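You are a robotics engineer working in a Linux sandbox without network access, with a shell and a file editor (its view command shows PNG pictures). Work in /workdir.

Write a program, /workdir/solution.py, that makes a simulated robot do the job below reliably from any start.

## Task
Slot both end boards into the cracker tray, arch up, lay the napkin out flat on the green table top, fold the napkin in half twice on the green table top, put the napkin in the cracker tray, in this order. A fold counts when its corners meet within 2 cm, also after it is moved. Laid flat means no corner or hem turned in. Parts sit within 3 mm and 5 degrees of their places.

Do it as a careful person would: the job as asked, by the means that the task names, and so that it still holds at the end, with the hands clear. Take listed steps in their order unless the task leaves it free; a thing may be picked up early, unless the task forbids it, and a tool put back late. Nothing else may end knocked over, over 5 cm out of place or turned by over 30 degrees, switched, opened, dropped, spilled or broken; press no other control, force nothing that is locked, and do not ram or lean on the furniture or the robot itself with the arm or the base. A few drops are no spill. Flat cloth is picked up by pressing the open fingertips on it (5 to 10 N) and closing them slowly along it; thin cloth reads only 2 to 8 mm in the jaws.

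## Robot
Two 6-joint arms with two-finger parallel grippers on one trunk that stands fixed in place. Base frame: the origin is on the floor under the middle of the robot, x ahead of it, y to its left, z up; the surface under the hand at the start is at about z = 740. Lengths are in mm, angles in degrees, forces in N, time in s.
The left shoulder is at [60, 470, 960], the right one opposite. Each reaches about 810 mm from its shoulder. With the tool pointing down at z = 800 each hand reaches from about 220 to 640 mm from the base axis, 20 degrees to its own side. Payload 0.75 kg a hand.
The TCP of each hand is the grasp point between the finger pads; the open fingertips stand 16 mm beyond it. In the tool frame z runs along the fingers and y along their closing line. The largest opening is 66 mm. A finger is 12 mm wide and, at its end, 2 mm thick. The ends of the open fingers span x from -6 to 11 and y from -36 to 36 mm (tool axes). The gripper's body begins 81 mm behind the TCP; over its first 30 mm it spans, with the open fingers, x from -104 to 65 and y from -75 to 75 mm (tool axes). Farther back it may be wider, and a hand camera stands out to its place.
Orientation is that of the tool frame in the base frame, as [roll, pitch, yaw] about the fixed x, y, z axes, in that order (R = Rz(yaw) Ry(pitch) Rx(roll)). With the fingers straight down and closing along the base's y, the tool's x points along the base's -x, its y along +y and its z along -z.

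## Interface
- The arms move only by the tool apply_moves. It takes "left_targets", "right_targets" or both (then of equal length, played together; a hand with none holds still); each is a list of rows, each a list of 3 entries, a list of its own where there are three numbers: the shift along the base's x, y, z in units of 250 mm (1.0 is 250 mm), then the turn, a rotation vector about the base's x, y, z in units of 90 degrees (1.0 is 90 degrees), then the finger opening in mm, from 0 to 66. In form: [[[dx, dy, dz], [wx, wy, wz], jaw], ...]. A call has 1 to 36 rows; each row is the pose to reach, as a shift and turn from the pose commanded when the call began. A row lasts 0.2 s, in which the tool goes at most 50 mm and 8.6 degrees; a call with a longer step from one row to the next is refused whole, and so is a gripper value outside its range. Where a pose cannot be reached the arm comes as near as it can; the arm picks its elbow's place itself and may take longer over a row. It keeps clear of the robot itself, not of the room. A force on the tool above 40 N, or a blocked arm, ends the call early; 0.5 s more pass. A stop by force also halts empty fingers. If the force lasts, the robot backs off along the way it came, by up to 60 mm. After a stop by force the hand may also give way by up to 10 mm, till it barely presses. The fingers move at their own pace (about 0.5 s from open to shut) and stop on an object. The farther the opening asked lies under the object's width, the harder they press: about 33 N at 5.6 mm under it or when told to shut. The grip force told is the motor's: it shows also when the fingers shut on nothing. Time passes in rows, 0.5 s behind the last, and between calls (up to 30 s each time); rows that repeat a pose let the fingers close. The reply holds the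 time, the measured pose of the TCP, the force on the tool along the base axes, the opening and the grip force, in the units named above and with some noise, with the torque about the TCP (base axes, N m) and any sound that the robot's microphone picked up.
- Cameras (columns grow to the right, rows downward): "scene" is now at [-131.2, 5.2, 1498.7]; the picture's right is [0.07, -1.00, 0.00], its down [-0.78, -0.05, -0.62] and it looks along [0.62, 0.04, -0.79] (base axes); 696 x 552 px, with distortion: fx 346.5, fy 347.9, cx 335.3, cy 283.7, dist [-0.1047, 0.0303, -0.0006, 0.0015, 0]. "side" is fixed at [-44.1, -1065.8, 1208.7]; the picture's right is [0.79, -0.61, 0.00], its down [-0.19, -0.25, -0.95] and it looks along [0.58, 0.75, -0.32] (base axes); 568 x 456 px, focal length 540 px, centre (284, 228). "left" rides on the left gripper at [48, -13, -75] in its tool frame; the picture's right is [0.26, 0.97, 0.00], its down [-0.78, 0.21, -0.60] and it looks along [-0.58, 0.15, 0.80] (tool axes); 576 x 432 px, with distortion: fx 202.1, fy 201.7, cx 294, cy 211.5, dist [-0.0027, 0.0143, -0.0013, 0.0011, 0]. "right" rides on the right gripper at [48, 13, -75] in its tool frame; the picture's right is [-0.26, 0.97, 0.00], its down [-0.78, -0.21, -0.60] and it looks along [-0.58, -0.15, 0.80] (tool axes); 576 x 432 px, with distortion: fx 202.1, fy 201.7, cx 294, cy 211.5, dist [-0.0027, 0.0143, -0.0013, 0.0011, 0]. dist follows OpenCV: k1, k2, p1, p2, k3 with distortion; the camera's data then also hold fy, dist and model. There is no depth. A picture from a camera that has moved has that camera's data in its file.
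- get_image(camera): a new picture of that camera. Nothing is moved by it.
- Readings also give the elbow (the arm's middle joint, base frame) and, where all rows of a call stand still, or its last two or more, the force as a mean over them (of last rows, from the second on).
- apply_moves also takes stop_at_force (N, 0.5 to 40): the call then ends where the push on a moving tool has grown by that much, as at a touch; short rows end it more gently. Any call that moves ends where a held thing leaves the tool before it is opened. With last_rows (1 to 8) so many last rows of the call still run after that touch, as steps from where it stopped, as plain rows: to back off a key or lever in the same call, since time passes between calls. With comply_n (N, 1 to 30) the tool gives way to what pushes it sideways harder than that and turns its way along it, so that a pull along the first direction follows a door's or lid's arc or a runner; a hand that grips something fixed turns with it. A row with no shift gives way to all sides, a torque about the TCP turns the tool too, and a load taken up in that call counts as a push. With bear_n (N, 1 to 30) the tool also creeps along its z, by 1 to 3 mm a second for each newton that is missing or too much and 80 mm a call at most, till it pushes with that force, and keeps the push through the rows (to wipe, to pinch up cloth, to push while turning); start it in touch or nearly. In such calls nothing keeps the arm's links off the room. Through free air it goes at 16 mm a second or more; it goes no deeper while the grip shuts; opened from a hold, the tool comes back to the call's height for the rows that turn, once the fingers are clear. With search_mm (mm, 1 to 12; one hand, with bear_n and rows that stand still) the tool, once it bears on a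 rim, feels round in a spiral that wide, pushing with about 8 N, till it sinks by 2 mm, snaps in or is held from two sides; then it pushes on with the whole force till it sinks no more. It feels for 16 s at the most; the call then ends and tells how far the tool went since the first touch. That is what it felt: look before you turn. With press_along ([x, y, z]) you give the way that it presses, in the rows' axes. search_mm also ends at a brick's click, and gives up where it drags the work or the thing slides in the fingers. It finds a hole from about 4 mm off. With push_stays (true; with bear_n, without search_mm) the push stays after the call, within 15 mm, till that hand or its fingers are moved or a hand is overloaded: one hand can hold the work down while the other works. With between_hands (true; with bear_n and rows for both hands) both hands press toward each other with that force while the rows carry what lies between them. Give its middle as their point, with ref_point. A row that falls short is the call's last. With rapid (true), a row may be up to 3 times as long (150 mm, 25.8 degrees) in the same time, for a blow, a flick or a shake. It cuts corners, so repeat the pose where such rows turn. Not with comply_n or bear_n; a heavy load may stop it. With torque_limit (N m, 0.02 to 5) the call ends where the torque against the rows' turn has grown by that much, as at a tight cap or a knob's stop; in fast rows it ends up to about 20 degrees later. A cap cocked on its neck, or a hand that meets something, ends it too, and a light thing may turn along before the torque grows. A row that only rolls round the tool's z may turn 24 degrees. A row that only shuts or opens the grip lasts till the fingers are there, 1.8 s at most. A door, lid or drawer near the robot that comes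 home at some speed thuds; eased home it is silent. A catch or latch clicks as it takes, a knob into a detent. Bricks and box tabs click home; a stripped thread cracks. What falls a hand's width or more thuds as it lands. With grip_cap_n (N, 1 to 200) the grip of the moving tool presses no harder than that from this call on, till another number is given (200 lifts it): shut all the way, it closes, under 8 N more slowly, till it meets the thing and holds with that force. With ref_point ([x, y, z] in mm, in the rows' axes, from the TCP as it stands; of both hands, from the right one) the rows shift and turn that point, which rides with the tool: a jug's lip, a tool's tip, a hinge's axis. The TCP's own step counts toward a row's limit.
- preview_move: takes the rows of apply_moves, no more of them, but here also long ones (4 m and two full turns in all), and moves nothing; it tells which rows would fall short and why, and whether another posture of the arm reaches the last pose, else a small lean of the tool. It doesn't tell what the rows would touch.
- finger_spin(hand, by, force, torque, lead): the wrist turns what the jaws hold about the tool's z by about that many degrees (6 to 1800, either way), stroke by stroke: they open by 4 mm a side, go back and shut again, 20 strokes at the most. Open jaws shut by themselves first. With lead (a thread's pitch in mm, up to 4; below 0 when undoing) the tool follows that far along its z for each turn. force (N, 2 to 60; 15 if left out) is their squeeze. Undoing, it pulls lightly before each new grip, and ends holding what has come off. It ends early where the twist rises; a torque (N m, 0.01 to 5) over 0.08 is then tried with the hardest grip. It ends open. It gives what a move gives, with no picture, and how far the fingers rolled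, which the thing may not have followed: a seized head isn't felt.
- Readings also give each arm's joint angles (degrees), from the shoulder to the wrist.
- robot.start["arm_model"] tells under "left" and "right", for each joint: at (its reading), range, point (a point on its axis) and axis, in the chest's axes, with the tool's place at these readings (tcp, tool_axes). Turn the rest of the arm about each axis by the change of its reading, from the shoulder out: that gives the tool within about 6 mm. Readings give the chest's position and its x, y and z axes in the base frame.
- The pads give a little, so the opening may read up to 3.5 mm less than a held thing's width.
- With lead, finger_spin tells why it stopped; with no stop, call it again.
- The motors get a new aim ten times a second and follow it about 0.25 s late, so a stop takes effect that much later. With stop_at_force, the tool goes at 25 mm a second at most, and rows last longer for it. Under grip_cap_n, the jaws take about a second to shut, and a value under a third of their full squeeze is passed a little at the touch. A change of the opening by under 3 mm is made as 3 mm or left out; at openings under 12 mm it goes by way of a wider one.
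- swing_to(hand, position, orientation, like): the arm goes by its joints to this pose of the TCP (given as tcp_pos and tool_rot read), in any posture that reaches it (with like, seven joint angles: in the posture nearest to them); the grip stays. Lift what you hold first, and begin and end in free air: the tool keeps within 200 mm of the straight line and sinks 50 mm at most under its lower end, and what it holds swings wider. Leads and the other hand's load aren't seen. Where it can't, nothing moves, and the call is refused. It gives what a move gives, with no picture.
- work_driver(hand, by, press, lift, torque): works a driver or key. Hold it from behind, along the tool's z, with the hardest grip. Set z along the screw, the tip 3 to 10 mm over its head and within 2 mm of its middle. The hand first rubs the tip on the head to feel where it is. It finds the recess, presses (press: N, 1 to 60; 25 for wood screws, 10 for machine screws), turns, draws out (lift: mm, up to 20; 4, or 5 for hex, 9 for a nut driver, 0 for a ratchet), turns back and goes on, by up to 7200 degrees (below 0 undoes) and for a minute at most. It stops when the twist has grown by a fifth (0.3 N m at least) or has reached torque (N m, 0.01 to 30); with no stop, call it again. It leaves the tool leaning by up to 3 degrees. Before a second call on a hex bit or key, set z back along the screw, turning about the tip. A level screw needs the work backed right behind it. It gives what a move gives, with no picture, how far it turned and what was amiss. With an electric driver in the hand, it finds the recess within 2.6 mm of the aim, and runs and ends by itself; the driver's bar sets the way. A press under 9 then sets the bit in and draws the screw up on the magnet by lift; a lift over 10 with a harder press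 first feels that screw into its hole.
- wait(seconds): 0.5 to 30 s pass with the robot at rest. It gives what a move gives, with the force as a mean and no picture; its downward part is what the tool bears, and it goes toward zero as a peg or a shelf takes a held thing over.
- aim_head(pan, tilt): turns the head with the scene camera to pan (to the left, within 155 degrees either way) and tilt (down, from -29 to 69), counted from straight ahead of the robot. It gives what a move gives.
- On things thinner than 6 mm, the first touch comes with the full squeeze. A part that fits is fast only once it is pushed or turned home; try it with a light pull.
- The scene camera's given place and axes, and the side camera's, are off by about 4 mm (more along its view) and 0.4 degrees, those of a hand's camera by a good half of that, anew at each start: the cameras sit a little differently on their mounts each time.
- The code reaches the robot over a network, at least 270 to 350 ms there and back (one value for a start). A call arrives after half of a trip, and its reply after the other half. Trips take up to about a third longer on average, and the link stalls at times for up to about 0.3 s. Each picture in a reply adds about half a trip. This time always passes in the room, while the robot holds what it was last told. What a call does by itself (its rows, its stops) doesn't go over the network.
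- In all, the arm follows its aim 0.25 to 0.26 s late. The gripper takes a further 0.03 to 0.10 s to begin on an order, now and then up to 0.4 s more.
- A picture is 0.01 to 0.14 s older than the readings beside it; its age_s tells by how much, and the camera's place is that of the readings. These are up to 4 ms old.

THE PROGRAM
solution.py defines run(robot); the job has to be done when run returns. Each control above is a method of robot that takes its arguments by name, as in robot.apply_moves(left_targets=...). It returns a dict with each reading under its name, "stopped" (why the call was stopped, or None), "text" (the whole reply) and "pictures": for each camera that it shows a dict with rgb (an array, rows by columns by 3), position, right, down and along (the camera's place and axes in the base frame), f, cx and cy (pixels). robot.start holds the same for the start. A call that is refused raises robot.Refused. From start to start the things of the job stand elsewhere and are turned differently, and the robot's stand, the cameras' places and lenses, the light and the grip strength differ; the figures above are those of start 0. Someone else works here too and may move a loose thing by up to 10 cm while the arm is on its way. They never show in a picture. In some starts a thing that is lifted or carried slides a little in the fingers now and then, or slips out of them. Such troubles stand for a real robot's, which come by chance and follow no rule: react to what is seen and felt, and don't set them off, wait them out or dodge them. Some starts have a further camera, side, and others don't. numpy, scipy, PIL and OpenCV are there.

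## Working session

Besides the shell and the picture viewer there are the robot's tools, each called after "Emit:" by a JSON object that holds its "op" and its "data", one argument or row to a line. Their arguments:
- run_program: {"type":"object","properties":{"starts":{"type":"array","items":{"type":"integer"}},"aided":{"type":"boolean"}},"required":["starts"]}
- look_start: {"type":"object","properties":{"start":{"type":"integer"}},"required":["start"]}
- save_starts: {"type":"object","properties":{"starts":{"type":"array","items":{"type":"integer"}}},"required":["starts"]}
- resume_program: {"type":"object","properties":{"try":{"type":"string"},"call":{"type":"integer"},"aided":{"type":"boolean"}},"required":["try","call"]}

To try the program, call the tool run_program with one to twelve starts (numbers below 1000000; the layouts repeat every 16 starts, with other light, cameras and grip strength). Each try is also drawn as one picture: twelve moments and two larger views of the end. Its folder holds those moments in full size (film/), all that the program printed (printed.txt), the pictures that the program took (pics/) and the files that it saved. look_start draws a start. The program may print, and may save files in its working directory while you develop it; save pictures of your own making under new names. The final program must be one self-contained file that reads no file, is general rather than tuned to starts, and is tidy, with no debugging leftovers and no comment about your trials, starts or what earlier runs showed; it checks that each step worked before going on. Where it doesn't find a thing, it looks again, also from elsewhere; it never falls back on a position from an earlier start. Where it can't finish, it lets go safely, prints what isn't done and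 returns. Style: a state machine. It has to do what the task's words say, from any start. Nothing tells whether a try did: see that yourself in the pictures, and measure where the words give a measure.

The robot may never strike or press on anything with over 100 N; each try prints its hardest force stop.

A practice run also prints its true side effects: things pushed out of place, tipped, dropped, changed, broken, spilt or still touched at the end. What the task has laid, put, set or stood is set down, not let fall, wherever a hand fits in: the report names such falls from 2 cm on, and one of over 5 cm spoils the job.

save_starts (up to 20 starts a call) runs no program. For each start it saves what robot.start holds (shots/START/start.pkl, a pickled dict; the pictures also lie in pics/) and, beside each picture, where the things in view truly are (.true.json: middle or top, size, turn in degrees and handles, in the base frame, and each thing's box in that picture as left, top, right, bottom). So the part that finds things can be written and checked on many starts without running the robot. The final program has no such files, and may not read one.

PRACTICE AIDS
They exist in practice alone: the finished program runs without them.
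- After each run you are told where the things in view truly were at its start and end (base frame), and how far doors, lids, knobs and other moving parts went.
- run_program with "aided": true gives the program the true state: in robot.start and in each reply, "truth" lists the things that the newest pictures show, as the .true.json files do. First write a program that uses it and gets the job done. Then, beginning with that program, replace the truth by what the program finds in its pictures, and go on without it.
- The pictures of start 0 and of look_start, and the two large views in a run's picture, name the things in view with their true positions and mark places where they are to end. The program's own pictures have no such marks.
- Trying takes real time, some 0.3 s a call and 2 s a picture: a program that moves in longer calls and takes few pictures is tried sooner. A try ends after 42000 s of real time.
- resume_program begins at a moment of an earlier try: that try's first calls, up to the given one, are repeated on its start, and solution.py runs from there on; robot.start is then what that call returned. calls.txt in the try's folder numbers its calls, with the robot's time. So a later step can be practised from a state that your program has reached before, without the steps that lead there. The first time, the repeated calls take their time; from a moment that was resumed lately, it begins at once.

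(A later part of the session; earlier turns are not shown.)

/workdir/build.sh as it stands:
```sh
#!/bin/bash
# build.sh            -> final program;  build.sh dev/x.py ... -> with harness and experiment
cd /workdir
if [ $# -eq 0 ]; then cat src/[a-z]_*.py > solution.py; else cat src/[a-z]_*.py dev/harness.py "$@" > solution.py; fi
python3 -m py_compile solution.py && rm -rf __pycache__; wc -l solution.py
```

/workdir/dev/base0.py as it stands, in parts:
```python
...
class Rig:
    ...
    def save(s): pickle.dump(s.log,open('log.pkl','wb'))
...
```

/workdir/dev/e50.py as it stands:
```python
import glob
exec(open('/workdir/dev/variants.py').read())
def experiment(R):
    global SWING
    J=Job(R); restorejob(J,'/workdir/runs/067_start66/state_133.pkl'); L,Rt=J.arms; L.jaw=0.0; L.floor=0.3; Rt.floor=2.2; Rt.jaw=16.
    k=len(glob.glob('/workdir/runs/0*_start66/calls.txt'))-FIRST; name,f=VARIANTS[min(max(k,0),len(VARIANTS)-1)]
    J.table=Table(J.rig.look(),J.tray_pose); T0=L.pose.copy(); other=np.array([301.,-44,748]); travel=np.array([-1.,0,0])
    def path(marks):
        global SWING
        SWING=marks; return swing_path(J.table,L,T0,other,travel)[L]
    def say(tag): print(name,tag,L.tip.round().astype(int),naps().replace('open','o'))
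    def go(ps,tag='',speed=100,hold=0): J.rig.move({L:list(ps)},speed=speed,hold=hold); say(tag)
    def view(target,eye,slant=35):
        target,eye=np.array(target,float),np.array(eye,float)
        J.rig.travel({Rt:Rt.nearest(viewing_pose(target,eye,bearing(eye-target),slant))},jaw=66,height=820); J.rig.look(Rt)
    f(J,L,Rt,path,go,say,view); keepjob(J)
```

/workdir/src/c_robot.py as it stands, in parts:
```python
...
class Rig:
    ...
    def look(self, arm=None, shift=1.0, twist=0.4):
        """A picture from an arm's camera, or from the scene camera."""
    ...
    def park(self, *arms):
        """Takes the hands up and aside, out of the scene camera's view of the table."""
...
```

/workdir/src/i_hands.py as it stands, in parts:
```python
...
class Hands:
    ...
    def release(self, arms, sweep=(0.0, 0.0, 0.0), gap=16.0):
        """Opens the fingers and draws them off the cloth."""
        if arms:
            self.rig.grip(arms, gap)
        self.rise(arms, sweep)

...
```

Emit:
{"op": "resume_program", "data": {
  "try": "067_start66",
  "call": 144,
  "aided": true
}}

```text
start 66: the program ran to its end; ended at 353 s after 6 calls; force stops 0; side effects: none; picture: runs/078_start66/film.png
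truly, at the start (base frame, mm): cracker tray middle [420.0, -344.0, 761.0], turned 176.0 degrees; end board middle [635.0, -310.0, 775.0], turned -120.0 degrees; end board middle [673.0, -332.0, 775.0], turned -120.0 degrees; napkin middle [454.0, 333.0, 758.0], its own corners [[426.0, 385.0, 741.0], [341.0, 343.0, 741.0], [533.0, 252.0, 741.0], [528.0, 413.0, 743.0]], 29% lying open; green table top top [595.0, 40.0, 740.0], turned -90.0 degrees; cracker tray top [420.0, -344.0, 748.0], turned 176.0 degrees; pineapple pulp bundle middle [365.0, -740.0, 763.0], turned -90.0 degrees; small saucer middle [365.0, -740.0, 748.0], turned -90.0 degrees; juice glass middle [345.0, -855.0, 765.0], turned -90.0 degrees; wooden piston middle [400.0, -635.0, 763.0], turned -90.0 degrees; perforated sleeve middle [535.0, -665.0, 775.0], turned -90.0 degrees; juice pan middle [519.0, -815.0, 753.0], turned -90.0 degrees; press frame middle [472.0, -1040.0, 858.0], turned -90.0 degrees
truly, at the end (base frame, mm): cracker tray middle [418.0, -344.0, 761.0], turned 177.0 degrees; end board middle [413.0, -459.0, 777.0], turned -3.0 degrees; end board middle [426.0, -228.0, 777.0], turned -3.0 degrees; napkin middle [377.0, 18.0, 745.0], its own corners [[461.0, -66.0, 742.0], [454.0, -63.0, 741.0], [458.0, -69.0, 742.0], [438.0, -16.0, 743.0]], 26% lying open; green table top top [595.0, 40.0, 740.0], turned -90.0 degrees; cracker tray top [418.0, -344.0, 748.0], turned 177.0 degrees; wooden piston middle [400.0, -635.0, 763.0], turned -90.0 degrees; pineapple pulp bundle middle [365.0, -740.0, 763.0], turned -90.0 degrees; small saucer middle [365.0, -740.0, 748.0], turned -90.0 degrees; perforated sleeve middle [535.0, -665.0, 775.0], turned -90.0 degrees; leaflet middle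 [723.0, 115.0, 873.0], turned -78.0 degrees
C start [299 263 744] (457,283,1) (457,-62,1) (462,-67,2) (460,280,2) top 23 o 0.51 d [  4   7 342 345 347 350]
C (2, 66) [341  -2 825] (465,-22,5) (457,-61,1) (462,-67,2) (454,-1,4) top 102 o 0.28 d [ 8 24 40 45 60 67]
C landed [310 -45 754] (463,-64,2) (456,-62,1) (460,-68,2) (443,-13,3) top 33 o 0.26 d [ 5  7  7 51 55 58]
C released [293 -43 818] (461,-66,2) (454,-63,1) (458,-69,2) (438,-16,3) top 27 o 0.26 d [ 4  7  8 50 55 57]
calls 6 sim 353 real 42
```

Emit:
{"op": "resume_program", "data": {
  "try": "067_start66",
  "call": 144,
  "aided": true
}}

```text
start 66: the program ran to its end; ended at 354 s after 7 calls; force stops 0; side effects: none; picture: runs/079_start66/film.png
truly, at the start (base frame, mm): cracker tray middle [420.0, -344.0, 761.0], turned 176.0 degrees; end board middle [635.0, -310.0, 775.0], turned -120.0 degrees; end board middle [673.0, -332.0, 775.0], turned -120.0 degrees; napkin middle [454.0, 333.0, 758.0], its own corners [[426.0, 385.0, 741.0], [341.0, 343.0, 741.0], [533.0, 252.0, 741.0], [528.0, 413.0, 743.0]], 29% lying open; green table top top [595.0, 40.0, 740.0], turned -90.0 degrees; cracker tray top [420.0, -344.0, 748.0], turned 176.0 degrees; pineapple pulp bundle middle [365.0, -740.0, 763.0], turned -90.0 degrees; small saucer middle [365.0, -740.0, 748.0], turned -90.0 degrees; juice glass middle [345.0, -855.0, 765.0], turned -90.0 degrees; wooden piston middle [400.0, -635.0, 763.0], turned -90.0 degrees; perforated sleeve middle [535.0, -665.0, 775.0], turned -90.0 degrees; juice pan middle [519.0, -815.0, 753.0], turned -90.0 degrees; press frame middle [472.0, -1040.0, 858.0], turned -90.0 degrees
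truly, at the end (base frame, mm): cracker tray middle [418.0, -344.0, 761.0], turned 177.0 degrees; end board middle [413.0, -459.0, 777.0], turned -3.0 degrees; end board middle [426.0, -228.0, 777.0], turned -3.0 degrees; napkin middle [382.0, 20.0, 744.0], its own corners [[470.0, -61.0, 742.0], [457.0, -62.0, 741.0], [462.0, -67.0, 742.0], [461.0, -25.0, 744.0]], 26% lying open; green table top top [595.0, 40.0, 740.0], turned -90.0 degrees; cracker tray top [418.0, -344.0, 748.0], turned 177.0 degrees; wooden piston middle [400.0, -635.0, 763.0], turned -90.0 degrees; pineapple pulp bundle middle [365.0, -740.0, 763.0], turned -90.0 degrees; small saucer middle [365.0, -740.0, 748.0], turned -90.0 degrees; perforated sleeve middle [535.0, -665.0, 775.0], turned -90.0 degrees; leaflet middle [723.0, 115.0, 873.0], turned -78.0 degrees
D start [299 263 744] (457,283,1) (457,-62,1) (462,-67,2) (460,280,2) top 23 o 0.51 d [  4   7 342 345 347 350]
D (11, 38) [337 -23 797] (481,-34,1) (457,-62,1) (461,-67,4) (466,-15,2) top 74 o 0.27 d [ 7 24 37 39 48 52]
D (9, 12) [325 -35 761] (481,-42,1) (457,-62,1) (461,-67,4) (464,-20,2) top 39 o 0.27 d [ 7 28 31 32 43 47]
D landed [311 -44 752] (470,-61,3) (457,-62,1) (461,-67,2) (461,-26,4) top 32 o 0.26 d [ 6 11 13 36 36 41]
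D released [294 -41 818] (470,-61,2) (457,-62,1) (462,-67,2) (461,-25,4) top 18 o 0.26 d [ 7 10 13 37 37 42]
calls 7 sim 354 real 44
```

```bash
cd /workdir; ls runs/07[6-9]_start66/pics runs/073_start66/pics; python3 - <<'E'
from PIL import Image
import glob
ims=[]
for r in ('076','077','078','079'):
    f=sorted(glob.glob(f'runs/{r}_start66/pics/*scene.png'))[-1]
    im=Image.open(f).crop((270,250,410,400)).resize((560,600),Image.BICUBIC); ims.append(im)
W=Image.new('RGB',(1120,1200))
for i,im in enumerate(ims): W.paste(im,((i%2)*560,(i//2)*600))
W.save('v/a.png')
E
```

```text
runs/073_start66/pics:
181_scene.json
181_scene.png
183_right.json
183_right.png
185_right.json
185_right.png
187_right.json
187_right.png
189_right.json
189_right.png

runs/076_start66/pics:
181_scene.json
181_scene.png
186_scene.json
186_scene.png

runs/077_start66/pics:
181_scene.json
181_scene.png
186_scene.json
186_scene.png

runs/078_start66/pics:
181_scene.json
181_scene.png
186_scene.json
186_scene.png

runs/079_start66/pics:
181_scene.json
181_scene.png
187_scene.json
187_scene.png
```

View /workdir/v/a.png

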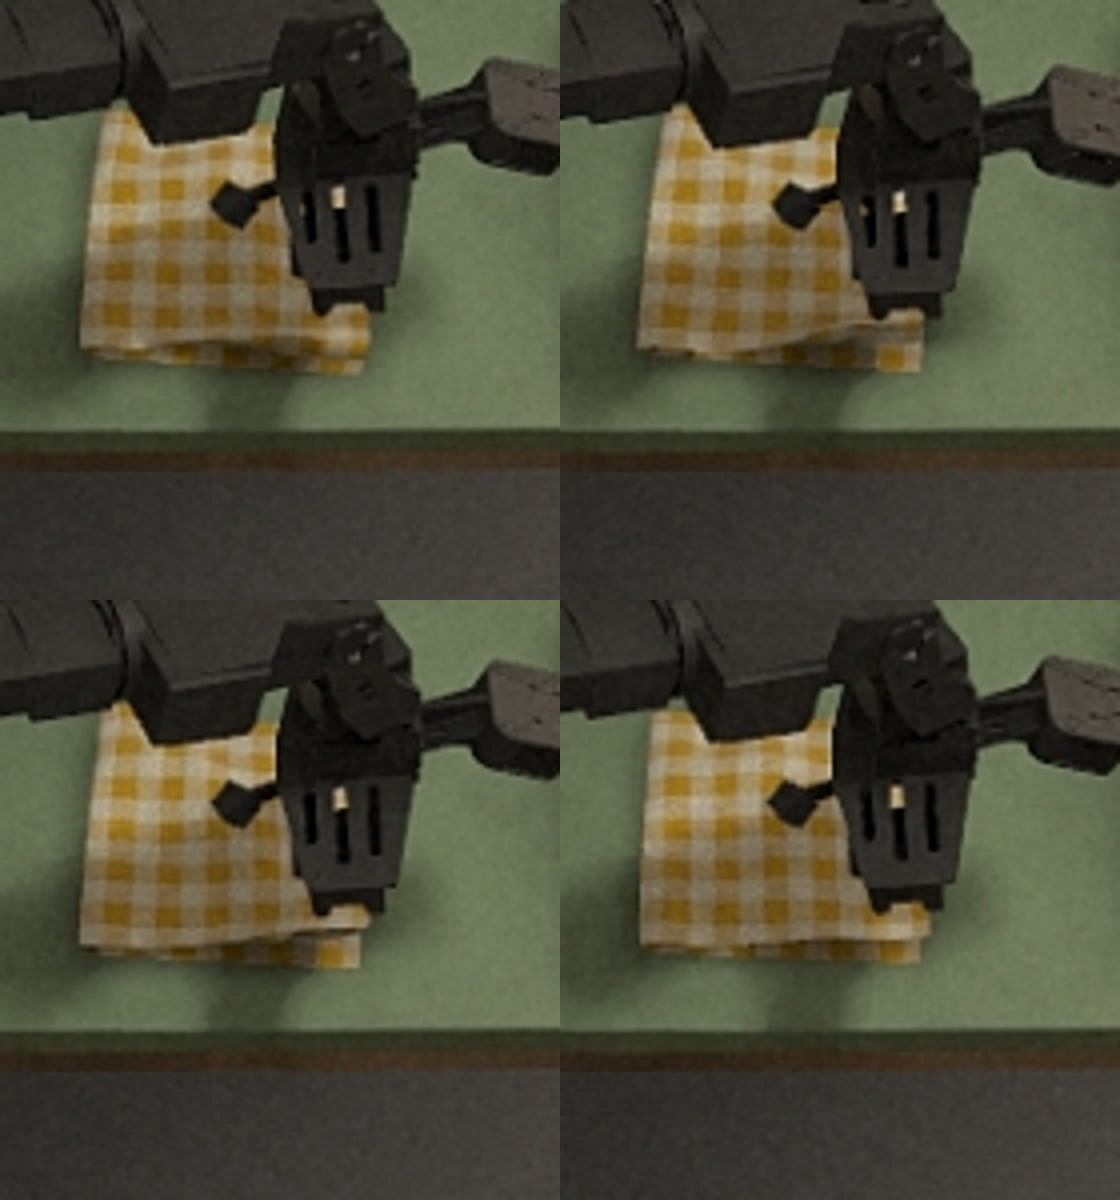

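```bash
cd /workdir; cat > dev/variants.py <<'E'
FIRST=9
def steps(marks,stops,pics=(),speed=100):
    def v(J,L,Rt,path,go,say,view):
        P=path(marks); i=0
        if pics: view((420,30,750),(530,-130,850),30)
        for j in stops:
            go(P[i:j+1],str(marks[j]),speed); i=j+1
            if pics: J.rig.look(Rt)
        go(P[i:],'landed',speed)
        if pics:
            J.rig.look(Rt); J.hands.release([L],np.array([-14.,0,0])); J.rig.park(L); J.rig.look(Rt); view((400,20,750),(400,-90,900),20); say('released')
    return v
UPP=((90,160),(90,135),(90,110),(90,90),(90,70))
END=((20,40),(7,40),(5,26),(2,13),(0,4))
D=UPP+((88,52),(75,42),(60,40),(45,40),(30,40),(20,40),(11,38),(10,24),(9,12),(3,5))
H1=UPP+((88,52),(75,42),(60,40),(45,40),(30,40))+END
H2=((90,160),(90,135),(90,110),(85,90),(70,80),(55,70),(40,60),(28,48))+END
VARIANTS=[('Dpic',steps(D,(9,11),True)),('H1slow',steps(H1,(11,),speed=45)),('H2',steps(H2,(9,))),('H2slow',steps(H2,(9,),speed=45))]
E
./build.sh dev/trace.py dev/e50.py
```

```text
2810 solution.py
```

Emit:
{"op": "resume_program", "data": {
  "try": "067_start66",
  "call": 144,
  "aided": true
}}

```text
start 66: the program ran to its end; ended at 372 s after 15 calls; force stops 0; side effects: none; picture: runs/080_start66/film.png
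truly, at the start (base frame, mm): cracker tray middle [420.0, -344.0, 761.0], turned 176.0 degrees; end board middle [635.0, -310.0, 775.0], turned -120.0 degrees; end board middle [673.0, -332.0, 775.0], turned -120.0 degrees; napkin middle [454.0, 333.0, 758.0], its own corners [[426.0, 385.0, 741.0], [341.0, 343.0, 741.0], [533.0, 252.0, 741.0], [528.0, 413.0, 743.0]], 29% lying open; green table top top [595.0, 40.0, 740.0], turned -90.0 degrees; cracker tray top [420.0, -344.0, 748.0], turned 176.0 degrees; pineapple pulp bundle middle [365.0, -740.0, 763.0], turned -90.0 degrees; small saucer middle [365.0, -740.0, 748.0], turned -90.0 degrees; juice glass middle [345.0, -855.0, 765.0], turned -90.0 degrees; wooden piston middle [400.0, -635.0, 763.0], turned -90.0 degrees; perforated sleeve middle [535.0, -665.0, 775.0], turned -90.0 degrees; juice pan middle [519.0, -815.0, 753.0], turned -90.0 degrees; press frame middle [472.0, -1040.0, 858.0], turned -90.0 degrees
truly, at the end (base frame, mm): cracker tray middle [418.0, -344.0, 761.0], turned 177.0 degrees; end board middle [413.0, -459.0, 777.0], turned -3.0 degrees; end board middle [426.0, -228.0, 777.0], turned -3.0 degrees; napkin middle [382.0, 21.0, 743.0], its own corners [[469.0, -56.0, 743.0], [455.0, -62.0, 741.0], [459.0, -68.0, 745.0], [463.0, -50.0, 742.0]], 27% lying open; green table top top [595.0, 40.0, 740.0], turned -90.0 degrees; cracker tray top [418.0, -344.0, 748.0], turned 177.0 degrees; leaflet middle [723.0, 115.0, 873.0], turned -78.0 degrees; board rack middle [656.0, -322.0, 749.0], turned -120.0 degrees
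Dpic (30, 40) [375   5 799] (513,31,1) (457,-61,1) (462,-67,2) (501,25,1) top 76 o 0.32 d [  8  13  97 100 108 110]
Dpic (11, 38) [340 -21 801] (479,-40,2) (457,-61,1) (461,-67,5) (466,-42,2) top 78 o 0.28 d [ 8 13 21 26 30 33]
Dpic landed [312 -41 751] (471,-57,2) (456,-62,1) (461,-67,3) (465,-49,2) top 29 o 0.26 d [ 7 10 14 16 16 18]
Dpic released [ 267  480 1062] (469,-56,3) (455,-62,1) (459,-68,5) (463,-50,2) top 20 o 0.27 d [ 8  9 14 15 16 19]
calls 15 sim 371 real 95
```

Emit:
{"op": "resume_program", "data": {
  "try": "067_start66",
  "call": 144,
  "aided": true
}}

```text
start 66: the program ran to its end; ended at 355 s after 4 calls; force stops 0; side effects: party napkin is still touched; picture: runs/081_start66/film.png
truly, at the start (base frame, mm): cracker tray middle [420.0, -344.0, 761.0], turned 176.0 degrees; end board middle [635.0, -310.0, 775.0], turned -120.0 degrees; end board middle [673.0, -332.0, 775.0], turned -120.0 degrees; napkin middle [454.0, 333.0, 758.0], its own corners [[426.0, 385.0, 741.0], [341.0, 343.0, 741.0], [533.0, 252.0, 741.0], [528.0, 413.0, 743.0]], 29% lying open; green table top top [595.0, 40.0, 740.0], turned -90.0 degrees; cracker tray top [420.0, -344.0, 748.0], turned 176.0 degrees; pineapple pulp bundle middle [365.0, -740.0, 763.0], turned -90.0 degrees; small saucer middle [365.0, -740.0, 748.0], turned -90.0 degrees; juice glass middle [345.0, -855.0, 765.0], turned -90.0 degrees; wooden piston middle [400.0, -635.0, 763.0], turned -90.0 degrees; perforated sleeve middle [535.0, -665.0, 775.0], turned -90.0 degrees; juice pan middle [519.0, -815.0, 753.0], turned -90.0 degrees; press frame middle [472.0, -1040.0, 858.0], turned -90.0 degrees
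truly, at the end (base frame, mm): cracker tray middle [418.0, -344.0, 761.0], turned 177.0 degrees; end board middle [413.0, -459.0, 777.0], turned -3.0 degrees; end board middle [426.0, -228.0, 777.0], turned -3.0 degrees; napkin middle [373.0, 12.0, 745.0], its own corners [[450.0, -77.0, 744.0], [446.0, -68.0, 741.0], [449.0, -74.0, 743.0], [432.0, -69.0, 743.0]], 25% lying open; green table top top [595.0, 40.0, 740.0], turned -90.0 degrees; cracker tray top [418.0, -344.0, 748.0], turned 177.0 degrees; wooden piston middle [400.0, -635.0, 763.0], turned -90.0 degrees; pineapple pulp bundle middle [365.0, -740.0, 763.0], turned -90.0 degrees; small saucer middle [365.0, -740.0, 748.0], turned -90.0 degrees; perforated sleeve middle [535.0, -665.0, 775.0], turned -90.0 degrees; board rack middle [656.0, -322.0, 749.0], turned -120.0 degrees; leaflet middle [723.0, 115.0, 873.0], turned -78.0 degrees
H1slow (7, 40) [328 -23 798] (471,-44,4) (456,-62,1) (461,-67,4) (457,-39,3) top 75 o 0.27 d [ 8 15 23 24 25 28]
H1slow landed [305 -46 752] (452,-75,3) (448,-66,1) (451,-73,2) (435,-68,3) top 31 o 0.26 d [ 2  8 10 13 17 18]
calls 4 sim 355 real 52
```

Emit:
{"op": "resume_program", "data": {
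  "try": "067_start66",
  "call": 144,
  "aided": true
}}

```text
start 66: the program ran to its end; ended at 350 s after 3 calls; force stops 0; side effects: party napkin is still touched; picture: runs/082_start66/film.png
truly, at the start (base frame, mm): cracker tray middle [420.0, -344.0, 761.0], turned 176.0 degrees; end board middle [635.0, -310.0, 775.0], turned -120.0 degrees; end board middle [673.0, -332.0, 775.0], turned -120.0 degrees; napkin middle [454.0, 333.0, 758.0], its own corners [[426.0, 385.0, 741.0], [341.0, 343.0, 741.0], [533.0, 252.0, 741.0], [528.0, 413.0, 743.0]], 29% lying open; green table top top [595.0, 40.0, 740.0], turned -90.0 degrees; cracker tray top [420.0, -344.0, 748.0], turned 176.0 degrees; pineapple pulp bundle middle [365.0, -740.0, 763.0], turned -90.0 degrees; small saucer middle [365.0, -740.0, 748.0], turned -90.0 degrees; juice glass middle [345.0, -855.0, 765.0], turned -90.0 degrees; wooden piston middle [400.0, -635.0, 763.0], turned -90.0 degrees; perforated sleeve middle [535.0, -665.0, 775.0], turned -90.0 degrees; juice pan middle [519.0, -815.0, 753.0], turned -90.0 degrees; press frame middle [472.0, -1040.0, 858.0], turned -90.0 degrees
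truly, at the end (base frame, mm): cracker tray middle [418.0, -344.0, 761.0], turned 177.0 degrees; end board middle [413.0, -459.0, 777.0], turned -3.0 degrees; end board middle [426.0, -228.0, 777.0], turned -3.0 degrees; napkin middle [378.0, 14.0, 745.0], its own corners [[459.0, -73.0, 742.0], [454.0, -63.0, 741.0], [456.0, -70.0, 742.0], [444.0, -65.0, 743.0]], 25% lying open; green table top top [595.0, 40.0, 740.0], turned -90.0 degrees; cracker tray top [418.0, -344.0, 748.0], turned 177.0 degrees; wooden piston middle [400.0, -635.0, 763.0], turned -90.0 degrees; pineapple pulp bundle middle [365.0, -740.0, 763.0], turned -90.0 degrees; small saucer middle [365.0, -740.0, 748.0], turned -90.0 degrees; perforated sleeve middle [535.0, -665.0, 775.0], turned -90.0 degrees; board rack middle [656.0, -322.0, 749.0], turned -120.0 degrees; leaflet middle [723.0, 115.0, 873.0], turned -78.0 degrees
H2 (7, 40) [328 -23 800] (468,-46,2) (457,-62,1) (461,-67,4) (453,-43,3) top 77 o 0.27 d [ 7 15 19 20 22 25]
H2 landed [305 -48 754] (463,-71,3) (456,-62,1) (461,-67,2) (448,-63,3) top 33 o 0.26 d [ 5  7  8 12 14 17]
calls 3 sim 350 real 39
```

Emit:
{"op": "resume_program", "data": {
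  "try": "067_start66",
  "call": 144,
  "aided": true
}}

```text
start 66: the program ran to its end; ended at 354 s after 4 calls; force stops 0; side effects: party napkin is still touched; picture: runs/083_start66/film.png
truly, at the start (base frame, mm): cracker tray middle [420.0, -344.0, 761.0], turned 176.0 degrees; end board middle [635.0, -310.0, 775.0], turned -120.0 degrees; end board middle [673.0, -332.0, 775.0], turned -120.0 degrees; napkin middle [454.0, 333.0, 758.0], its own corners [[426.0, 385.0, 741.0], [341.0, 343.0, 741.0], [533.0, 252.0, 741.0], [528.0, 413.0, 743.0]], 29% lying open; green table top top [595.0, 40.0, 740.0], turned -90.0 degrees; cracker tray top [420.0, -344.0, 748.0], turned 176.0 degrees; pineapple pulp bundle middle [365.0, -740.0, 763.0], turned -90.0 degrees; small saucer middle [365.0, -740.0, 748.0], turned -90.0 degrees; juice glass middle [345.0, -855.0, 765.0], turned -90.0 degrees; wooden piston middle [400.0, -635.0, 763.0], turned -90.0 degrees; perforated sleeve middle [535.0, -665.0, 775.0], turned -90.0 degrees; juice pan middle [519.0, -815.0, 753.0], turned -90.0 degrees; press frame middle [472.0, -1040.0, 858.0], turned -90.0 degrees
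truly, at the end (base frame, mm): cracker tray middle [418.0, -344.0, 761.0], turned 177.0 degrees; end board middle [413.0, -459.0, 777.0], turned -3.0 degrees; end board middle [426.0, -228.0, 777.0], turned -3.0 degrees; napkin middle [380.0, 13.0, 745.0], its own corners [[463.0, -72.0, 742.0], [456.0, -62.0, 741.0], [461.0, -68.0, 742.0], [449.0, -71.0, 742.0]], 25% lying open; green table top top [595.0, 40.0, 740.0], turned -90.0 degrees; cracker tray top [418.0, -344.0, 748.0], turned 177.0 degrees; wooden piston middle [400.0, -635.0, 763.0], turned -90.0 degrees; pineapple pulp bundle middle [365.0, -740.0, 763.0], turned -90.0 degrees; small saucer middle [365.0, -740.0, 748.0], turned -90.0 degrees; perforated sleeve middle [535.0, -665.0, 775.0], turned -90.0 degrees; board rack middle [656.0, -322.0, 749.0], turned -120.0 degrees; leaflet middle [723.0, 115.0, 873.0], turned -78.0 degrees
H2slow (7, 40) [328 -22 798] (471,-41,3) (456,-62,1) (461,-67,5) (457,-46,3) top 75 o 0.27 d [ 8 15 16 21 26 28]
H2slow landed [305 -49 755] (463,-72,2) (456,-62,1) (461,-68,2) (449,-71,2) top 34 o 0.25 d [ 4  8 11 12 12 14]
calls 4 sim 354 real 54
```

```bash
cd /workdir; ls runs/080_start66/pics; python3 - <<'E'
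from PIL import Image
import glob
fs=sorted(glob.glob('runs/080_start66/pics/*right.png'))
W=Image.new('RGB',(576*3,432*2))
for i,f in enumerate(fs[:6]): W.paste(Image.open(f),((i%3)*576,(i//3)*432))
W.save('v/a.png')
E
```

```text
181_scene.json
181_scene.png
183_right.json
183_right.png
185_right.json
185_right.png
187_right.json
187_right.png
190_right.json
190_right.png
194_right.json
194_right.png
196_right.json
196_right.png
```

View /workdir/v/a.png

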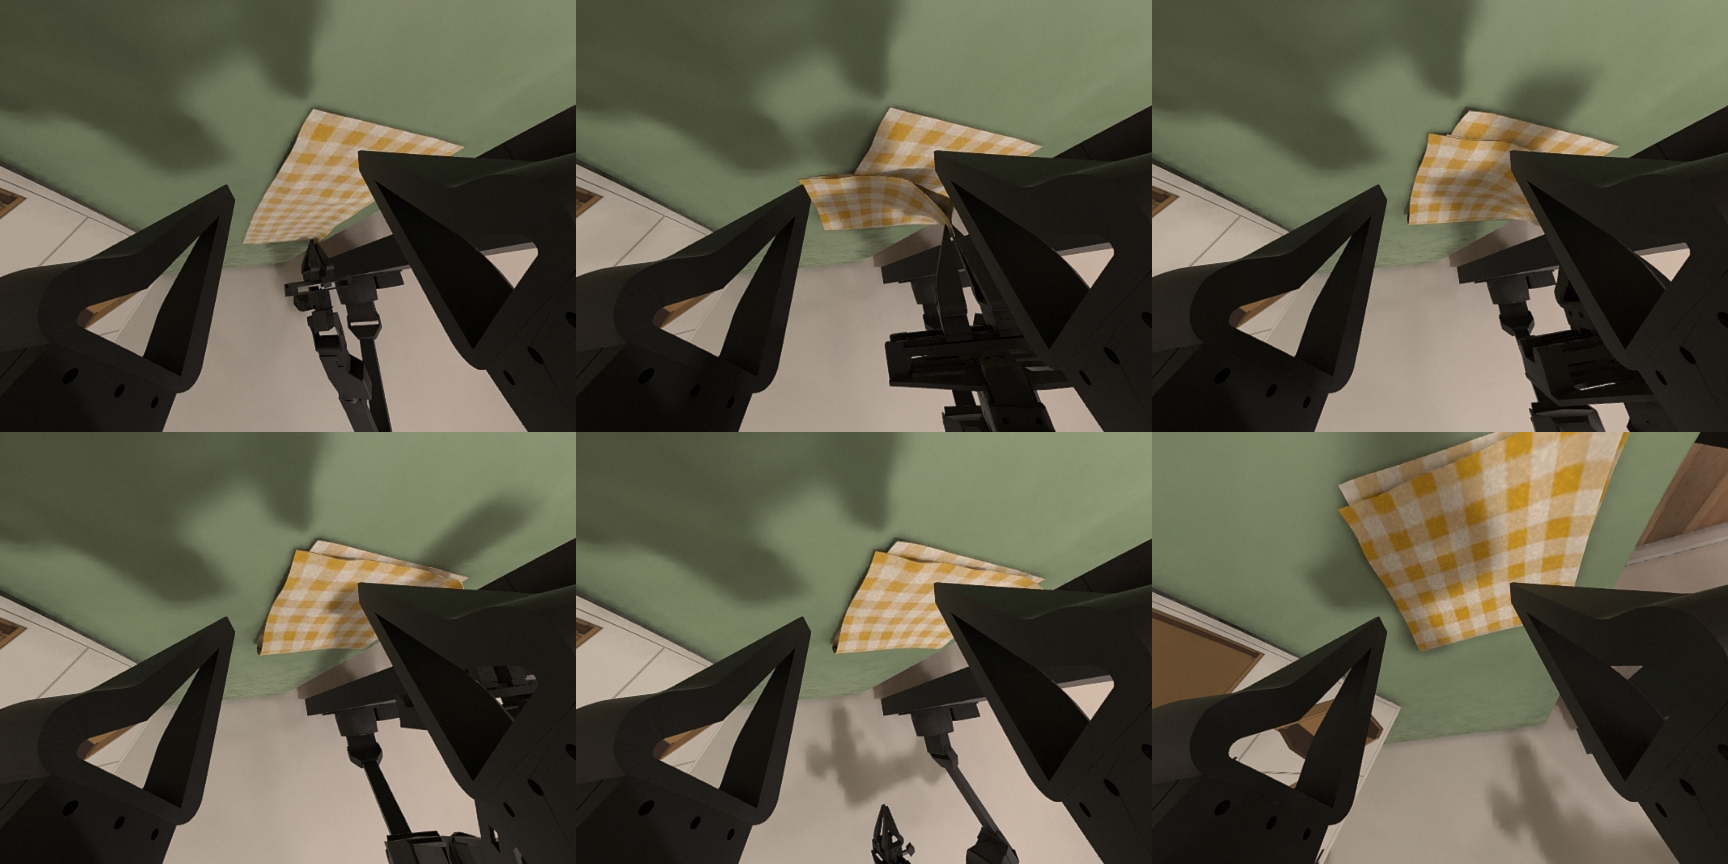

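```bash
cd /workdir; cat > dev/variants.py <<'E'
FIRST=13
def steps(marks,stops,speed=45,shift=(0,0,0)):
    def v(J,L,Rt,path,go,say,view):
        P=path(marks,shift); i=0
        for j in stops:
            go(P[i:j+1],str(marks[j]),speed); i=j+1
        go(P[i:],'landed',speed)
    return v
END=((20,40),(7,40),(5,26),(2,13),(0,4))
H2=((90,160),(90,135),(90,110),(85,90),(70,80),(55,70),(40,60),(28,48))+END
VARIANTS=[('H2 30',steps(H2,(9,),30)),('H2 +-',steps(H2,(9,),45,(5,-4,0))),('H2 -+',steps(H2,(9,),45,(-5,4,0))),('H2 65',steps(H2,(9,),65))]
E
sed -i 's/def path(marks):/def path(marks,shift=(0,0,0)):/; s/swing_path(J.table,L,T0,other,travel)/swing_path(J.table,L,T0,other+shift,travel)/' dev/e50.py
./build.sh dev/trace.py dev/e50.py; ls -d runs/0*_start66 | wc -l
```

```text
2810 solution.py
13
```

Emit:
{"op": "resume_program", "data": {
  "try": "067_start66",
  "call": 144,
  "aided": true
}}

```text
start 66: the program ran to its end; ended at 361 s after 5 calls; force stops 0; side effects: party napkin is still touched; picture: runs/084_start66/film.png
truly, at the start (base frame, mm): cracker tray middle [420.0, -344.0, 761.0], turned 176.0 degrees; end board middle [635.0, -310.0, 775.0], turned -120.0 degrees; end board middle [673.0, -332.0, 775.0], turned -120.0 degrees; napkin middle [454.0, 333.0, 758.0], its own corners [[426.0, 385.0, 741.0], [341.0, 343.0, 741.0], [533.0, 252.0, 741.0], [528.0, 413.0, 743.0]], 29% lying open; green table top top [595.0, 40.0, 740.0], turned -90.0 degrees; cracker tray top [420.0, -344.0, 748.0], turned 176.0 degrees; pineapple pulp bundle middle [365.0, -740.0, 763.0], turned -90.0 degrees; small saucer middle [365.0, -740.0, 748.0], turned -90.0 degrees; juice glass middle [345.0, -855.0, 765.0], turned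 -90.0 degrees; wooden piston middle [400.0, -635.0, 763.0], turned -90.0 degrees; perforated sleeve middle [535.0, -665.0, 775.0], turned -90.0 degrees; juice pan middle [519.0, -815.0, 753.0], turned -90.0 degrees; press frame middle [472.0, -1040.0, 858.0], turned -90.0 degrees
truly, at the end (base frame, mm): cracker tray middle [418.0, -344.0, 761.0], turned 177.0 degrees; end board middle [413.0, -459.0, 777.0], turned -3.0 degrees; end board middle [426.0, -228.0, 777.0], turned -3.0 degrees; napkin middle [380.0, 14.0, 745.0], its own corners [[462.0, -71.0, 742.0], [456.0, -62.0, 741.0], [461.0, -68.0, 742.0], [448.0, -70.0, 742.0]], 26% lying open; green table top top [595.0, 40.0, 740.0], turned -90.0 degrees; cracker tray top [418.0, -344.0, 748.0], turned 177.0 degrees; wooden piston middle [400.0, -635.0, 763.0], turned -90.0 degrees; pineapple pulp bundle middle [365.0, -740.0, 763.0], turned -90.0 degrees; small saucer middle [365.0, -740.0, 748.0], turned -90.0 degrees; perforated sleeve middle [535.0, -665.0, 775.0], turned -90.0 degrees; board rack middle [656.0, -322.0, 749.0], turned -120.0 degrees; leaflet middle [723.0, 115.0, 873.0], turned -78.0 degrees
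H2 30 (7, 40) [328 -22 795] (472,-41,2) (456,-62,1) (461,-67,5) (459,-41,3) top 72 o 0.27 d [ 8 13 21 26 26 28]
H2 30 landed [306 -47 756] (462,-71,2) (456,-62,1) (461,-68,2) (448,-70,2) top 35 o 0.26 d [ 3  8 11 11 13 14]
calls 5 sim 360 real 76
```

Emit:
{"op": "resume_program", "data": {
  "try": "067_start66",
  "call": 144,
  "aided": true
}}

```text
start 66: the program ran to its end; ended at 355 s after 4 calls; force stops 0; side effects: party napkin is still touched; picture: runs/085_start66/film.png
truly, at the start (base frame, mm): cracker tray middle [420.0, -344.0, 761.0], turned 176.0 degrees; end board middle [635.0, -310.0, 775.0], turned -120.0 degrees; end board middle [673.0, -332.0, 775.0], turned -120.0 degrees; napkin middle [454.0, 333.0, 758.0], its own corners [[426.0, 385.0, 741.0], [341.0, 343.0, 741.0], [533.0, 252.0, 741.0], [528.0, 413.0, 743.0]], 29% lying open; green table top top [595.0, 40.0, 740.0], turned -90.0 degrees; cracker tray top [420.0, -344.0, 748.0], turned 176.0 degrees; pineapple pulp bundle middle [365.0, -740.0, 763.0], turned -90.0 degrees; small saucer middle [365.0, -740.0, 748.0], turned -90.0 degrees; juice glass middle [345.0, -855.0, 765.0], turned -90.0 degrees; wooden piston middle [400.0, -635.0, 763.0], turned -90.0 degrees; perforated sleeve middle [535.0, -665.0, 775.0], turned -90.0 degrees; juice pan middle [519.0, -815.0, 753.0], turned -90.0 degrees; press frame middle [472.0, -1040.0, 858.0], turned -90.0 degrees
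truly, at the end (base frame, mm): cracker tray middle [418.0, -344.0, 761.0], turned 177.0 degrees; end board middle [413.0, -459.0, 777.0], turned -3.0 degrees; end board middle [426.0, -228.0, 777.0], turned -3.0 degrees; napkin middle [381.0, 13.0, 745.0], its own corners [[466.0, -72.0, 743.0], [456.0, -62.0, 741.0], [461.0, -68.0, 742.0], [454.0, -63.0, 743.0]], 26% lying open; green table top top [595.0, 40.0, 740.0], turned -90.0 degrees; cracker tray top [418.0, -344.0, 748.0], turned 177.0 degrees; wooden piston middle [400.0, -635.0, 763.0], turned -90.0 degrees; pineapple pulp bundle middle [365.0, -740.0, 763.0], turned -90.0 degrees; small saucer middle [365.0, -740.0, 748.0], turned -90.0 degrees; perforated sleeve middle [535.0, -665.0, 775.0], turned -90.0 degrees; board rack middle [656.0, -322.0, 749.0], turned -120.0 degrees; leaflet middle [723.0, 115.0, 873.0], turned -78.0 degrees
H2 +- (7, 40) [334 -26 798] (475,-45,3) (456,-62,1) (461,-67,5) (464,-38,3) top 75 o 0.27 d [ 8 13 25 26 26 29]
H2 +- landed [312 -50 755] (466,-72,3) (456,-62,1) (461,-68,2) (454,-63,3) top 34 o 0.26 d [ 3  6  8  9 14 15]
calls 4 sim 355 real 56
```

Emit:
{"op": "resume_program", "data": {
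  "try": "067_start66",
  "call": 144,
  "aided": true
}}

```text
start 66: the program ran to its end; ended at 355 s after 4 calls; force stops 0; side effects: party napkin is still touched; picture: runs/086_start66/film.png
truly, at the start (base frame, mm): cracker tray middle [420.0, -344.0, 761.0], turned 176.0 degrees; end board middle [635.0, -310.0, 775.0], turned -120.0 degrees; end board middle [673.0, -332.0, 775.0], turned -120.0 degrees; napkin middle [454.0, 333.0, 758.0], its own corners [[426.0, 385.0, 741.0], [341.0, 343.0, 741.0], [533.0, 252.0, 741.0], [528.0, 413.0, 743.0]], 29% lying open; green table top top [595.0, 40.0, 740.0], turned -90.0 degrees; cracker tray top [420.0, -344.0, 748.0], turned 176.0 degrees; pineapple pulp bundle middle [365.0, -740.0, 763.0], turned -90.0 degrees; small saucer middle [365.0, -740.0, 748.0], turned -90.0 degrees; juice glass middle [345.0, -855.0, 765.0], turned -90.0 degrees; wooden piston middle [400.0, -635.0, 763.0], turned -90.0 degrees; perforated sleeve middle [535.0, -665.0, 775.0], turned -90.0 degrees; juice pan middle [519.0, -815.0, 753.0], turned -90.0 degrees; press frame middle [472.0, -1040.0, 858.0], turned -90.0 degrees
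truly, at the end (base frame, mm): cracker tray middle [418.0, -344.0, 761.0], turned 177.0 degrees; end board middle [413.0, -459.0, 777.0], turned -3.0 degrees; end board middle [426.0, -228.0, 777.0], turned -3.0 degrees; napkin middle [368.0, 7.0, 744.0], its own corners [[442.0, -78.0, 742.0], [448.0, -70.0, 741.0], [452.0, -76.0, 742.0], [424.0, -85.0, 743.0]], 25% lying open; green table top top [595.0, 40.0, 740.0], turned -90.0 degrees; cracker tray top [418.0, -344.0, 748.0], turned 177.0 degrees; wooden piston middle [400.0, -635.0, 763.0], turned -90.0 degrees; pineapple pulp bundle middle [365.0, -740.0, 763.0], turned -90.0 degrees; small saucer middle [365.0, -740.0, 748.0], turned -90.0 degrees; perforated sleeve middle [535.0, -665.0, 775.0], turned -90.0 degrees; leaflet middle [723.0, 115.0, 873.0], turned -78.0 degrees; board rack middle [656.0, -322.0, 749.0], turned -120.0 degrees
H2 -+ (7, 40) [324 -20 799] (464,-45,4) (457,-62,1) (461,-67,5) (450,-49,3) top 76 o 0.27 d [ 8 15 15 19 21 22]
H2 -+ landed [300 -41 750] (450,-74,3) (452,-68,1) (456,-73,3) (436,-78,3) top 28 o 0.26 d [ 6  7  7 15 19 21]
calls 4 sim 355 real 56
```

Emit:
{"op": "resume_program", "data": {
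  "try": "067_start66",
  "call": 144,
  "aided": true
}}

```text
start 66: the program ran to its end; ended at 352 s after 4 calls; force stops 0; side effects: party napkin is still touched; picture: runs/087_start66/film.png
truly, at the start (base frame, mm): cracker tray middle [420.0, -344.0, 761.0], turned 176.0 degrees; end board middle [635.0, -310.0, 775.0], turned -120.0 degrees; end board middle [673.0, -332.0, 775.0], turned -120.0 degrees; napkin middle [454.0, 333.0, 758.0], its own corners [[426.0, 385.0, 741.0], [341.0, 343.0, 741.0], [533.0, 252.0, 741.0], [528.0, 413.0, 743.0]], 29% lying open; green table top top [595.0, 40.0, 740.0], turned -90.0 degrees; cracker tray top [420.0, -344.0, 748.0], turned 176.0 degrees; pineapple pulp bundle middle [365.0, -740.0, 763.0], turned -90.0 degrees; small saucer middle [365.0, -740.0, 748.0], turned -90.0 degrees; juice glass middle [345.0, -855.0, 765.0], turned -90.0 degrees; wooden piston middle [400.0, -635.0, 763.0], turned -90.0 degrees; perforated sleeve middle [535.0, -665.0, 775.0], turned -90.0 degrees; juice pan middle [519.0, -815.0, 753.0], turned -90.0 degrees; press frame middle [472.0, -1040.0, 858.0], turned -90.0 degrees
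truly, at the end (base frame, mm): cracker tray middle [418.0, -344.0, 761.0], turned 177.0 degrees; end board middle [413.0, -459.0, 777.0], turned -3.0 degrees; end board middle [426.0, -228.0, 777.0], turned -3.0 degrees; napkin middle [372.0, 12.0, 745.0], its own corners [[452.0, -76.0, 743.0], [444.0, -68.0, 741.0], [447.0, -75.0, 742.0], [429.0, -75.0, 744.0]], 26% lying open; green table top top [595.0, 40.0, 740.0], turned -90.0 degrees; cracker tray top [418.0, -344.0, 748.0], turned 177.0 degrees; wooden piston middle [400.0, -635.0, 763.0], turned -90.0 degrees; pineapple pulp bundle middle [365.0, -740.0, 763.0], turned -90.0 degrees; small saucer middle [365.0, -740.0, 748.0], turned -90.0 degrees; perforated sleeve middle [535.0, -665.0, 775.0], turned -90.0 degrees; board rack middle [656.0, -322.0, 749.0], turned -120.0 degrees; leaflet middle [723.0, 115.0, 873.0], turned -78.0 degrees
H2 65 (7, 40) [329 -23 800] (471,-44,2) (457,-62,1) (461,-67,5) (455,-44,3) top 76 o 0.27 d [ 8 16 18 23 24 25]
H2 65 landed [304 -45 747] (452,-76,3) (444,-68,1) (447,-75,2) (429,-75,4) top 26 o 0.26 d [ 5  8 11 17 18 23]
calls 4 sim 351 real 45
```

```bash
cd /workdir; cat > dev/variants.py <<'E'
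FIRST=17
def steps(marks,stops,speed=45,shift=(0,0,0)):
    def v(J,L,Rt,path,go,say,view):
        P=path(marks,shift); i=0
        for j in stops:
            go(P[i:j+1],str(marks[j]),speed); i=j+1
        go(P[i:],'landed',speed)
        J.hands.release([L],np.array([-14.,0,0])); say('released')
    return v
END=((18,42),(7,40),(5,26),(2,16),(1,10))
H2=((90,160),(90,135),(90,110),(85,90),(70,80),(55,70),(40,60),(28,48))+END
VARIANTS=[('H2',steps(H2,(),40)),('H2 -+',steps(H2,(),40,(-5,4,0))),('H2 --',steps(H2,(),40,(-4,-5,0)))]
E
./build.sh dev/trace.py dev/e50.py; ls -d runs/0*_start66 | wc -l
```

```text
2810 solution.py
17
```

Emit:
{"op": "resume_program", "data": {
  "try": "067_start66",
  "call": 144,
  "aided": true
}}

```text
start 66: the program ran to its end; ended at 358 s after 5 calls; force stops 0; side effects: none; picture: runs/088_start66/film.png
truly, at the start (base frame, mm): cracker tray middle [420.0, -344.0, 761.0], turned 176.0 degrees; end board middle [635.0, -310.0, 775.0], turned -120.0 degrees; end board middle [673.0, -332.0, 775.0], turned -120.0 degrees; napkin middle [454.0, 333.0, 758.0], its own corners [[426.0, 385.0, 741.0], [341.0, 343.0, 741.0], [533.0, 252.0, 741.0], [528.0, 413.0, 743.0]], 29% lying open; green table top top [595.0, 40.0, 740.0], turned -90.0 degrees; cracker tray top [420.0, -344.0, 748.0], turned 176.0 degrees; pineapple pulp bundle middle [365.0, -740.0, 763.0], turned -90.0 degrees; small saucer middle [365.0, -740.0, 748.0], turned -90.0 degrees; juice glass middle [345.0, -855.0, 765.0], turned -90.0 degrees; wooden piston middle [400.0, -635.0, 763.0], turned -90.0 degrees; perforated sleeve middle [535.0, -665.0, 775.0], turned -90.0 degrees; juice pan middle [519.0, -815.0, 753.0], turned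 -90.0 degrees; press frame middle [472.0, -1040.0, 858.0], turned -90.0 degrees
truly, at the end (base frame, mm): cracker tray middle [418.0, -344.0, 761.0], turned 177.0 degrees; end board middle [413.0, -459.0, 777.0], turned -3.0 degrees; end board middle [426.0, -228.0, 777.0], turned -3.0 degrees; napkin middle [378.0, 15.0, 744.0], its own corners [[457.0, -72.0, 742.0], [456.0, -62.0, 741.0], [461.0, -68.0, 742.0], [444.0, -73.0, 742.0]], 26% lying open; green table top top [595.0, 40.0, 740.0], turned -90.0 degrees; cracker tray top [418.0, -344.0, 748.0], turned 177.0 degrees; wooden piston middle [400.0, -635.0, 763.0], turned -90.0 degrees; pineapple pulp bundle middle [365.0, -740.0, 763.0], turned -90.0 degrees; small saucer middle [365.0, -740.0, 748.0], turned -90.0 degrees; perforated sleeve middle [535.0, -665.0, 775.0], turned -90.0 degrees
H2 landed [304 -46 758] (458,-72,2) (456,-62,1) (461,-68,2) (444,-73,3) top 37 o 0.26 d [ 5  8 10 14 16 18]
H2 released [286 -44 823] (457,-72,2) (456,-62,1) (461,-68,2) (444,-73,2) top 19 o 0.26 d [ 6  8 10 13 16 18]
calls 5 sim 358 real 66
```

Emit:
{"op": "resume_program", "data": {
  "try": "067_start66",
  "call": 144,
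  "aided": true
}}

```text
start 66: the program ran to its end; ended at 358 s after 5 calls; force stops 0; side effects: none; picture: runs/089_start66/film.png
truly, at the start (base frame, mm): cracker tray middle [420.0, -344.0, 761.0], turned 176.0 degrees; end board middle [635.0, -310.0, 775.0], turned -120.0 degrees; end board middle [673.0, -332.0, 775.0], turned -120.0 degrees; napkin middle [454.0, 333.0, 758.0], its own corners [[426.0, 385.0, 741.0], [341.0, 343.0, 741.0], [533.0, 252.0, 741.0], [528.0, 413.0, 743.0]], 29% lying open; green table top top [595.0, 40.0, 740.0], turned -90.0 degrees; cracker tray top [420.0, -344.0, 748.0], turned 176.0 degrees; pineapple pulp bundle middle [365.0, -740.0, 763.0], turned -90.0 degrees; small saucer middle [365.0, -740.0, 748.0], turned -90.0 degrees; juice glass middle [345.0, -855.0, 765.0], turned -90.0 degrees; wooden piston middle [400.0, -635.0, 763.0], turned -90.0 degrees; perforated sleeve middle [535.0, -665.0, 775.0], turned -90.0 degrees; juice pan middle [519.0, -815.0, 753.0], turned -90.0 degrees; press frame middle [472.0, -1040.0, 858.0], turned -90.0 degrees
truly, at the end (base frame, mm): cracker tray middle [418.0, -344.0, 761.0], turned 177.0 degrees; end board middle [413.0, -459.0, 777.0], turned -3.0 degrees; end board middle [426.0, -228.0, 777.0], turned -3.0 degrees; napkin middle [377.0, 15.0, 744.0], its own corners [[450.0, -74.0, 743.0], [457.0, -62.0, 741.0], [461.0, -67.0, 743.0], [436.0, -77.0, 742.0]], 26% lying open; green table top top [595.0, 40.0, 740.0], turned -90.0 degrees; cracker tray top [418.0, -344.0, 748.0], turned 177.0 degrees; wooden piston middle [400.0, -635.0, 763.0], turned -90.0 degrees; pineapple pulp bundle middle [365.0, -740.0, 763.0], turned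 -90.0 degrees; small saucer middle [365.0, -740.0, 748.0], turned -90.0 degrees; perforated sleeve middle [535.0, -665.0, 775.0], turned -90.0 degrees
H2 -+ landed [299 -43 757] (450,-74,3) (456,-62,1) (461,-67,3) (435,-77,3) top 34 o 0.26 d [ 7 13 14 15 26 28]
H2 -+ released [282 -40 823] (450,-74,3) (457,-62,1) (461,-67,3) (436,-77,2) top 19 o 0.26 d [ 7 13 14 14 26 27]
calls 5 sim 358 real 61
```

Emit:
{"op": "resume_program", "data": {
  "try": "067_start66",
  "call": 144,
  "aided": true
}}

```text
start 66: the program ran to its end; ended at 358 s after 5 calls; force stops 0; side effects: none; picture: runs/090_start66/film.png
truly, at the start (base frame, mm): cracker tray middle [420.0, -344.0, 761.0], turned 176.0 degrees; end board middle [635.0, -310.0, 775.0], turned -120.0 degrees; end board middle [673.0, -332.0, 775.0], turned -120.0 degrees; napkin middle [454.0, 333.0, 758.0], its own corners [[426.0, 385.0, 741.0], [341.0, 343.0, 741.0], [533.0, 252.0, 741.0], [528.0, 413.0, 743.0]], 29% lying open; green table top top [595.0, 40.0, 740.0], turned -90.0 degrees; cracker tray top [420.0, -344.0, 748.0], turned 176.0 degrees; pineapple pulp bundle middle [365.0, -740.0, 763.0], turned -90.0 degrees; small saucer middle [365.0, -740.0, 748.0], turned -90.0 degrees; juice glass middle [345.0, -855.0, 765.0], turned -90.0 degrees; wooden piston middle [400.0, -635.0, 763.0], turned -90.0 degrees; perforated sleeve middle [535.0, -665.0, 775.0], turned -90.0 degrees; juice pan middle [519.0, -815.0, 753.0], turned -90.0 degrees; press frame middle [472.0, -1040.0, 858.0], turned -90.0 degrees
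truly, at the end (base frame, mm): cracker tray middle [418.0, -344.0, 761.0], turned 177.0 degrees; end board middle [413.0, -459.0, 777.0], turned -3.0 degrees; end board middle [426.0, -228.0, 777.0], turned -3.0 degrees; napkin middle [377.0, 11.0, 744.0], its own corners [[452.0, -78.0, 742.0], [456.0, -62.0, 741.0], [461.0, -67.0, 742.0], [438.0, -85.0, 741.0]], 27% lying open; green table top top [595.0, 40.0, 740.0], turned -90.0 degrees; cracker tray top [418.0, -344.0, 748.0], turned 177.0 degrees; wooden piston middle [400.0, -635.0, 763.0], turned -90.0 degrees; pineapple pulp bundle middle [365.0, -740.0, 763.0], turned -90.0 degrees; small saucer middle [365.0, -740.0, 748.0], turned -90.0 degrees; perforated sleeve middle [535.0, -665.0, 775.0], turned -90.0 degrees
H2 -- landed [301 -49 757] (452,-78,1) (456,-62,1) (461,-67,2) (438,-85,1) top 36 o 0.26 d [ 7 14 16 16 29 29]
H2 -- released [284 -49 824] (452,-78,2) (456,-62,1) (461,-67,2) (438,-85,1) top 18 o 0.27 d [ 7 14 16 17 29 29]
calls 5 sim 358 real 62
```

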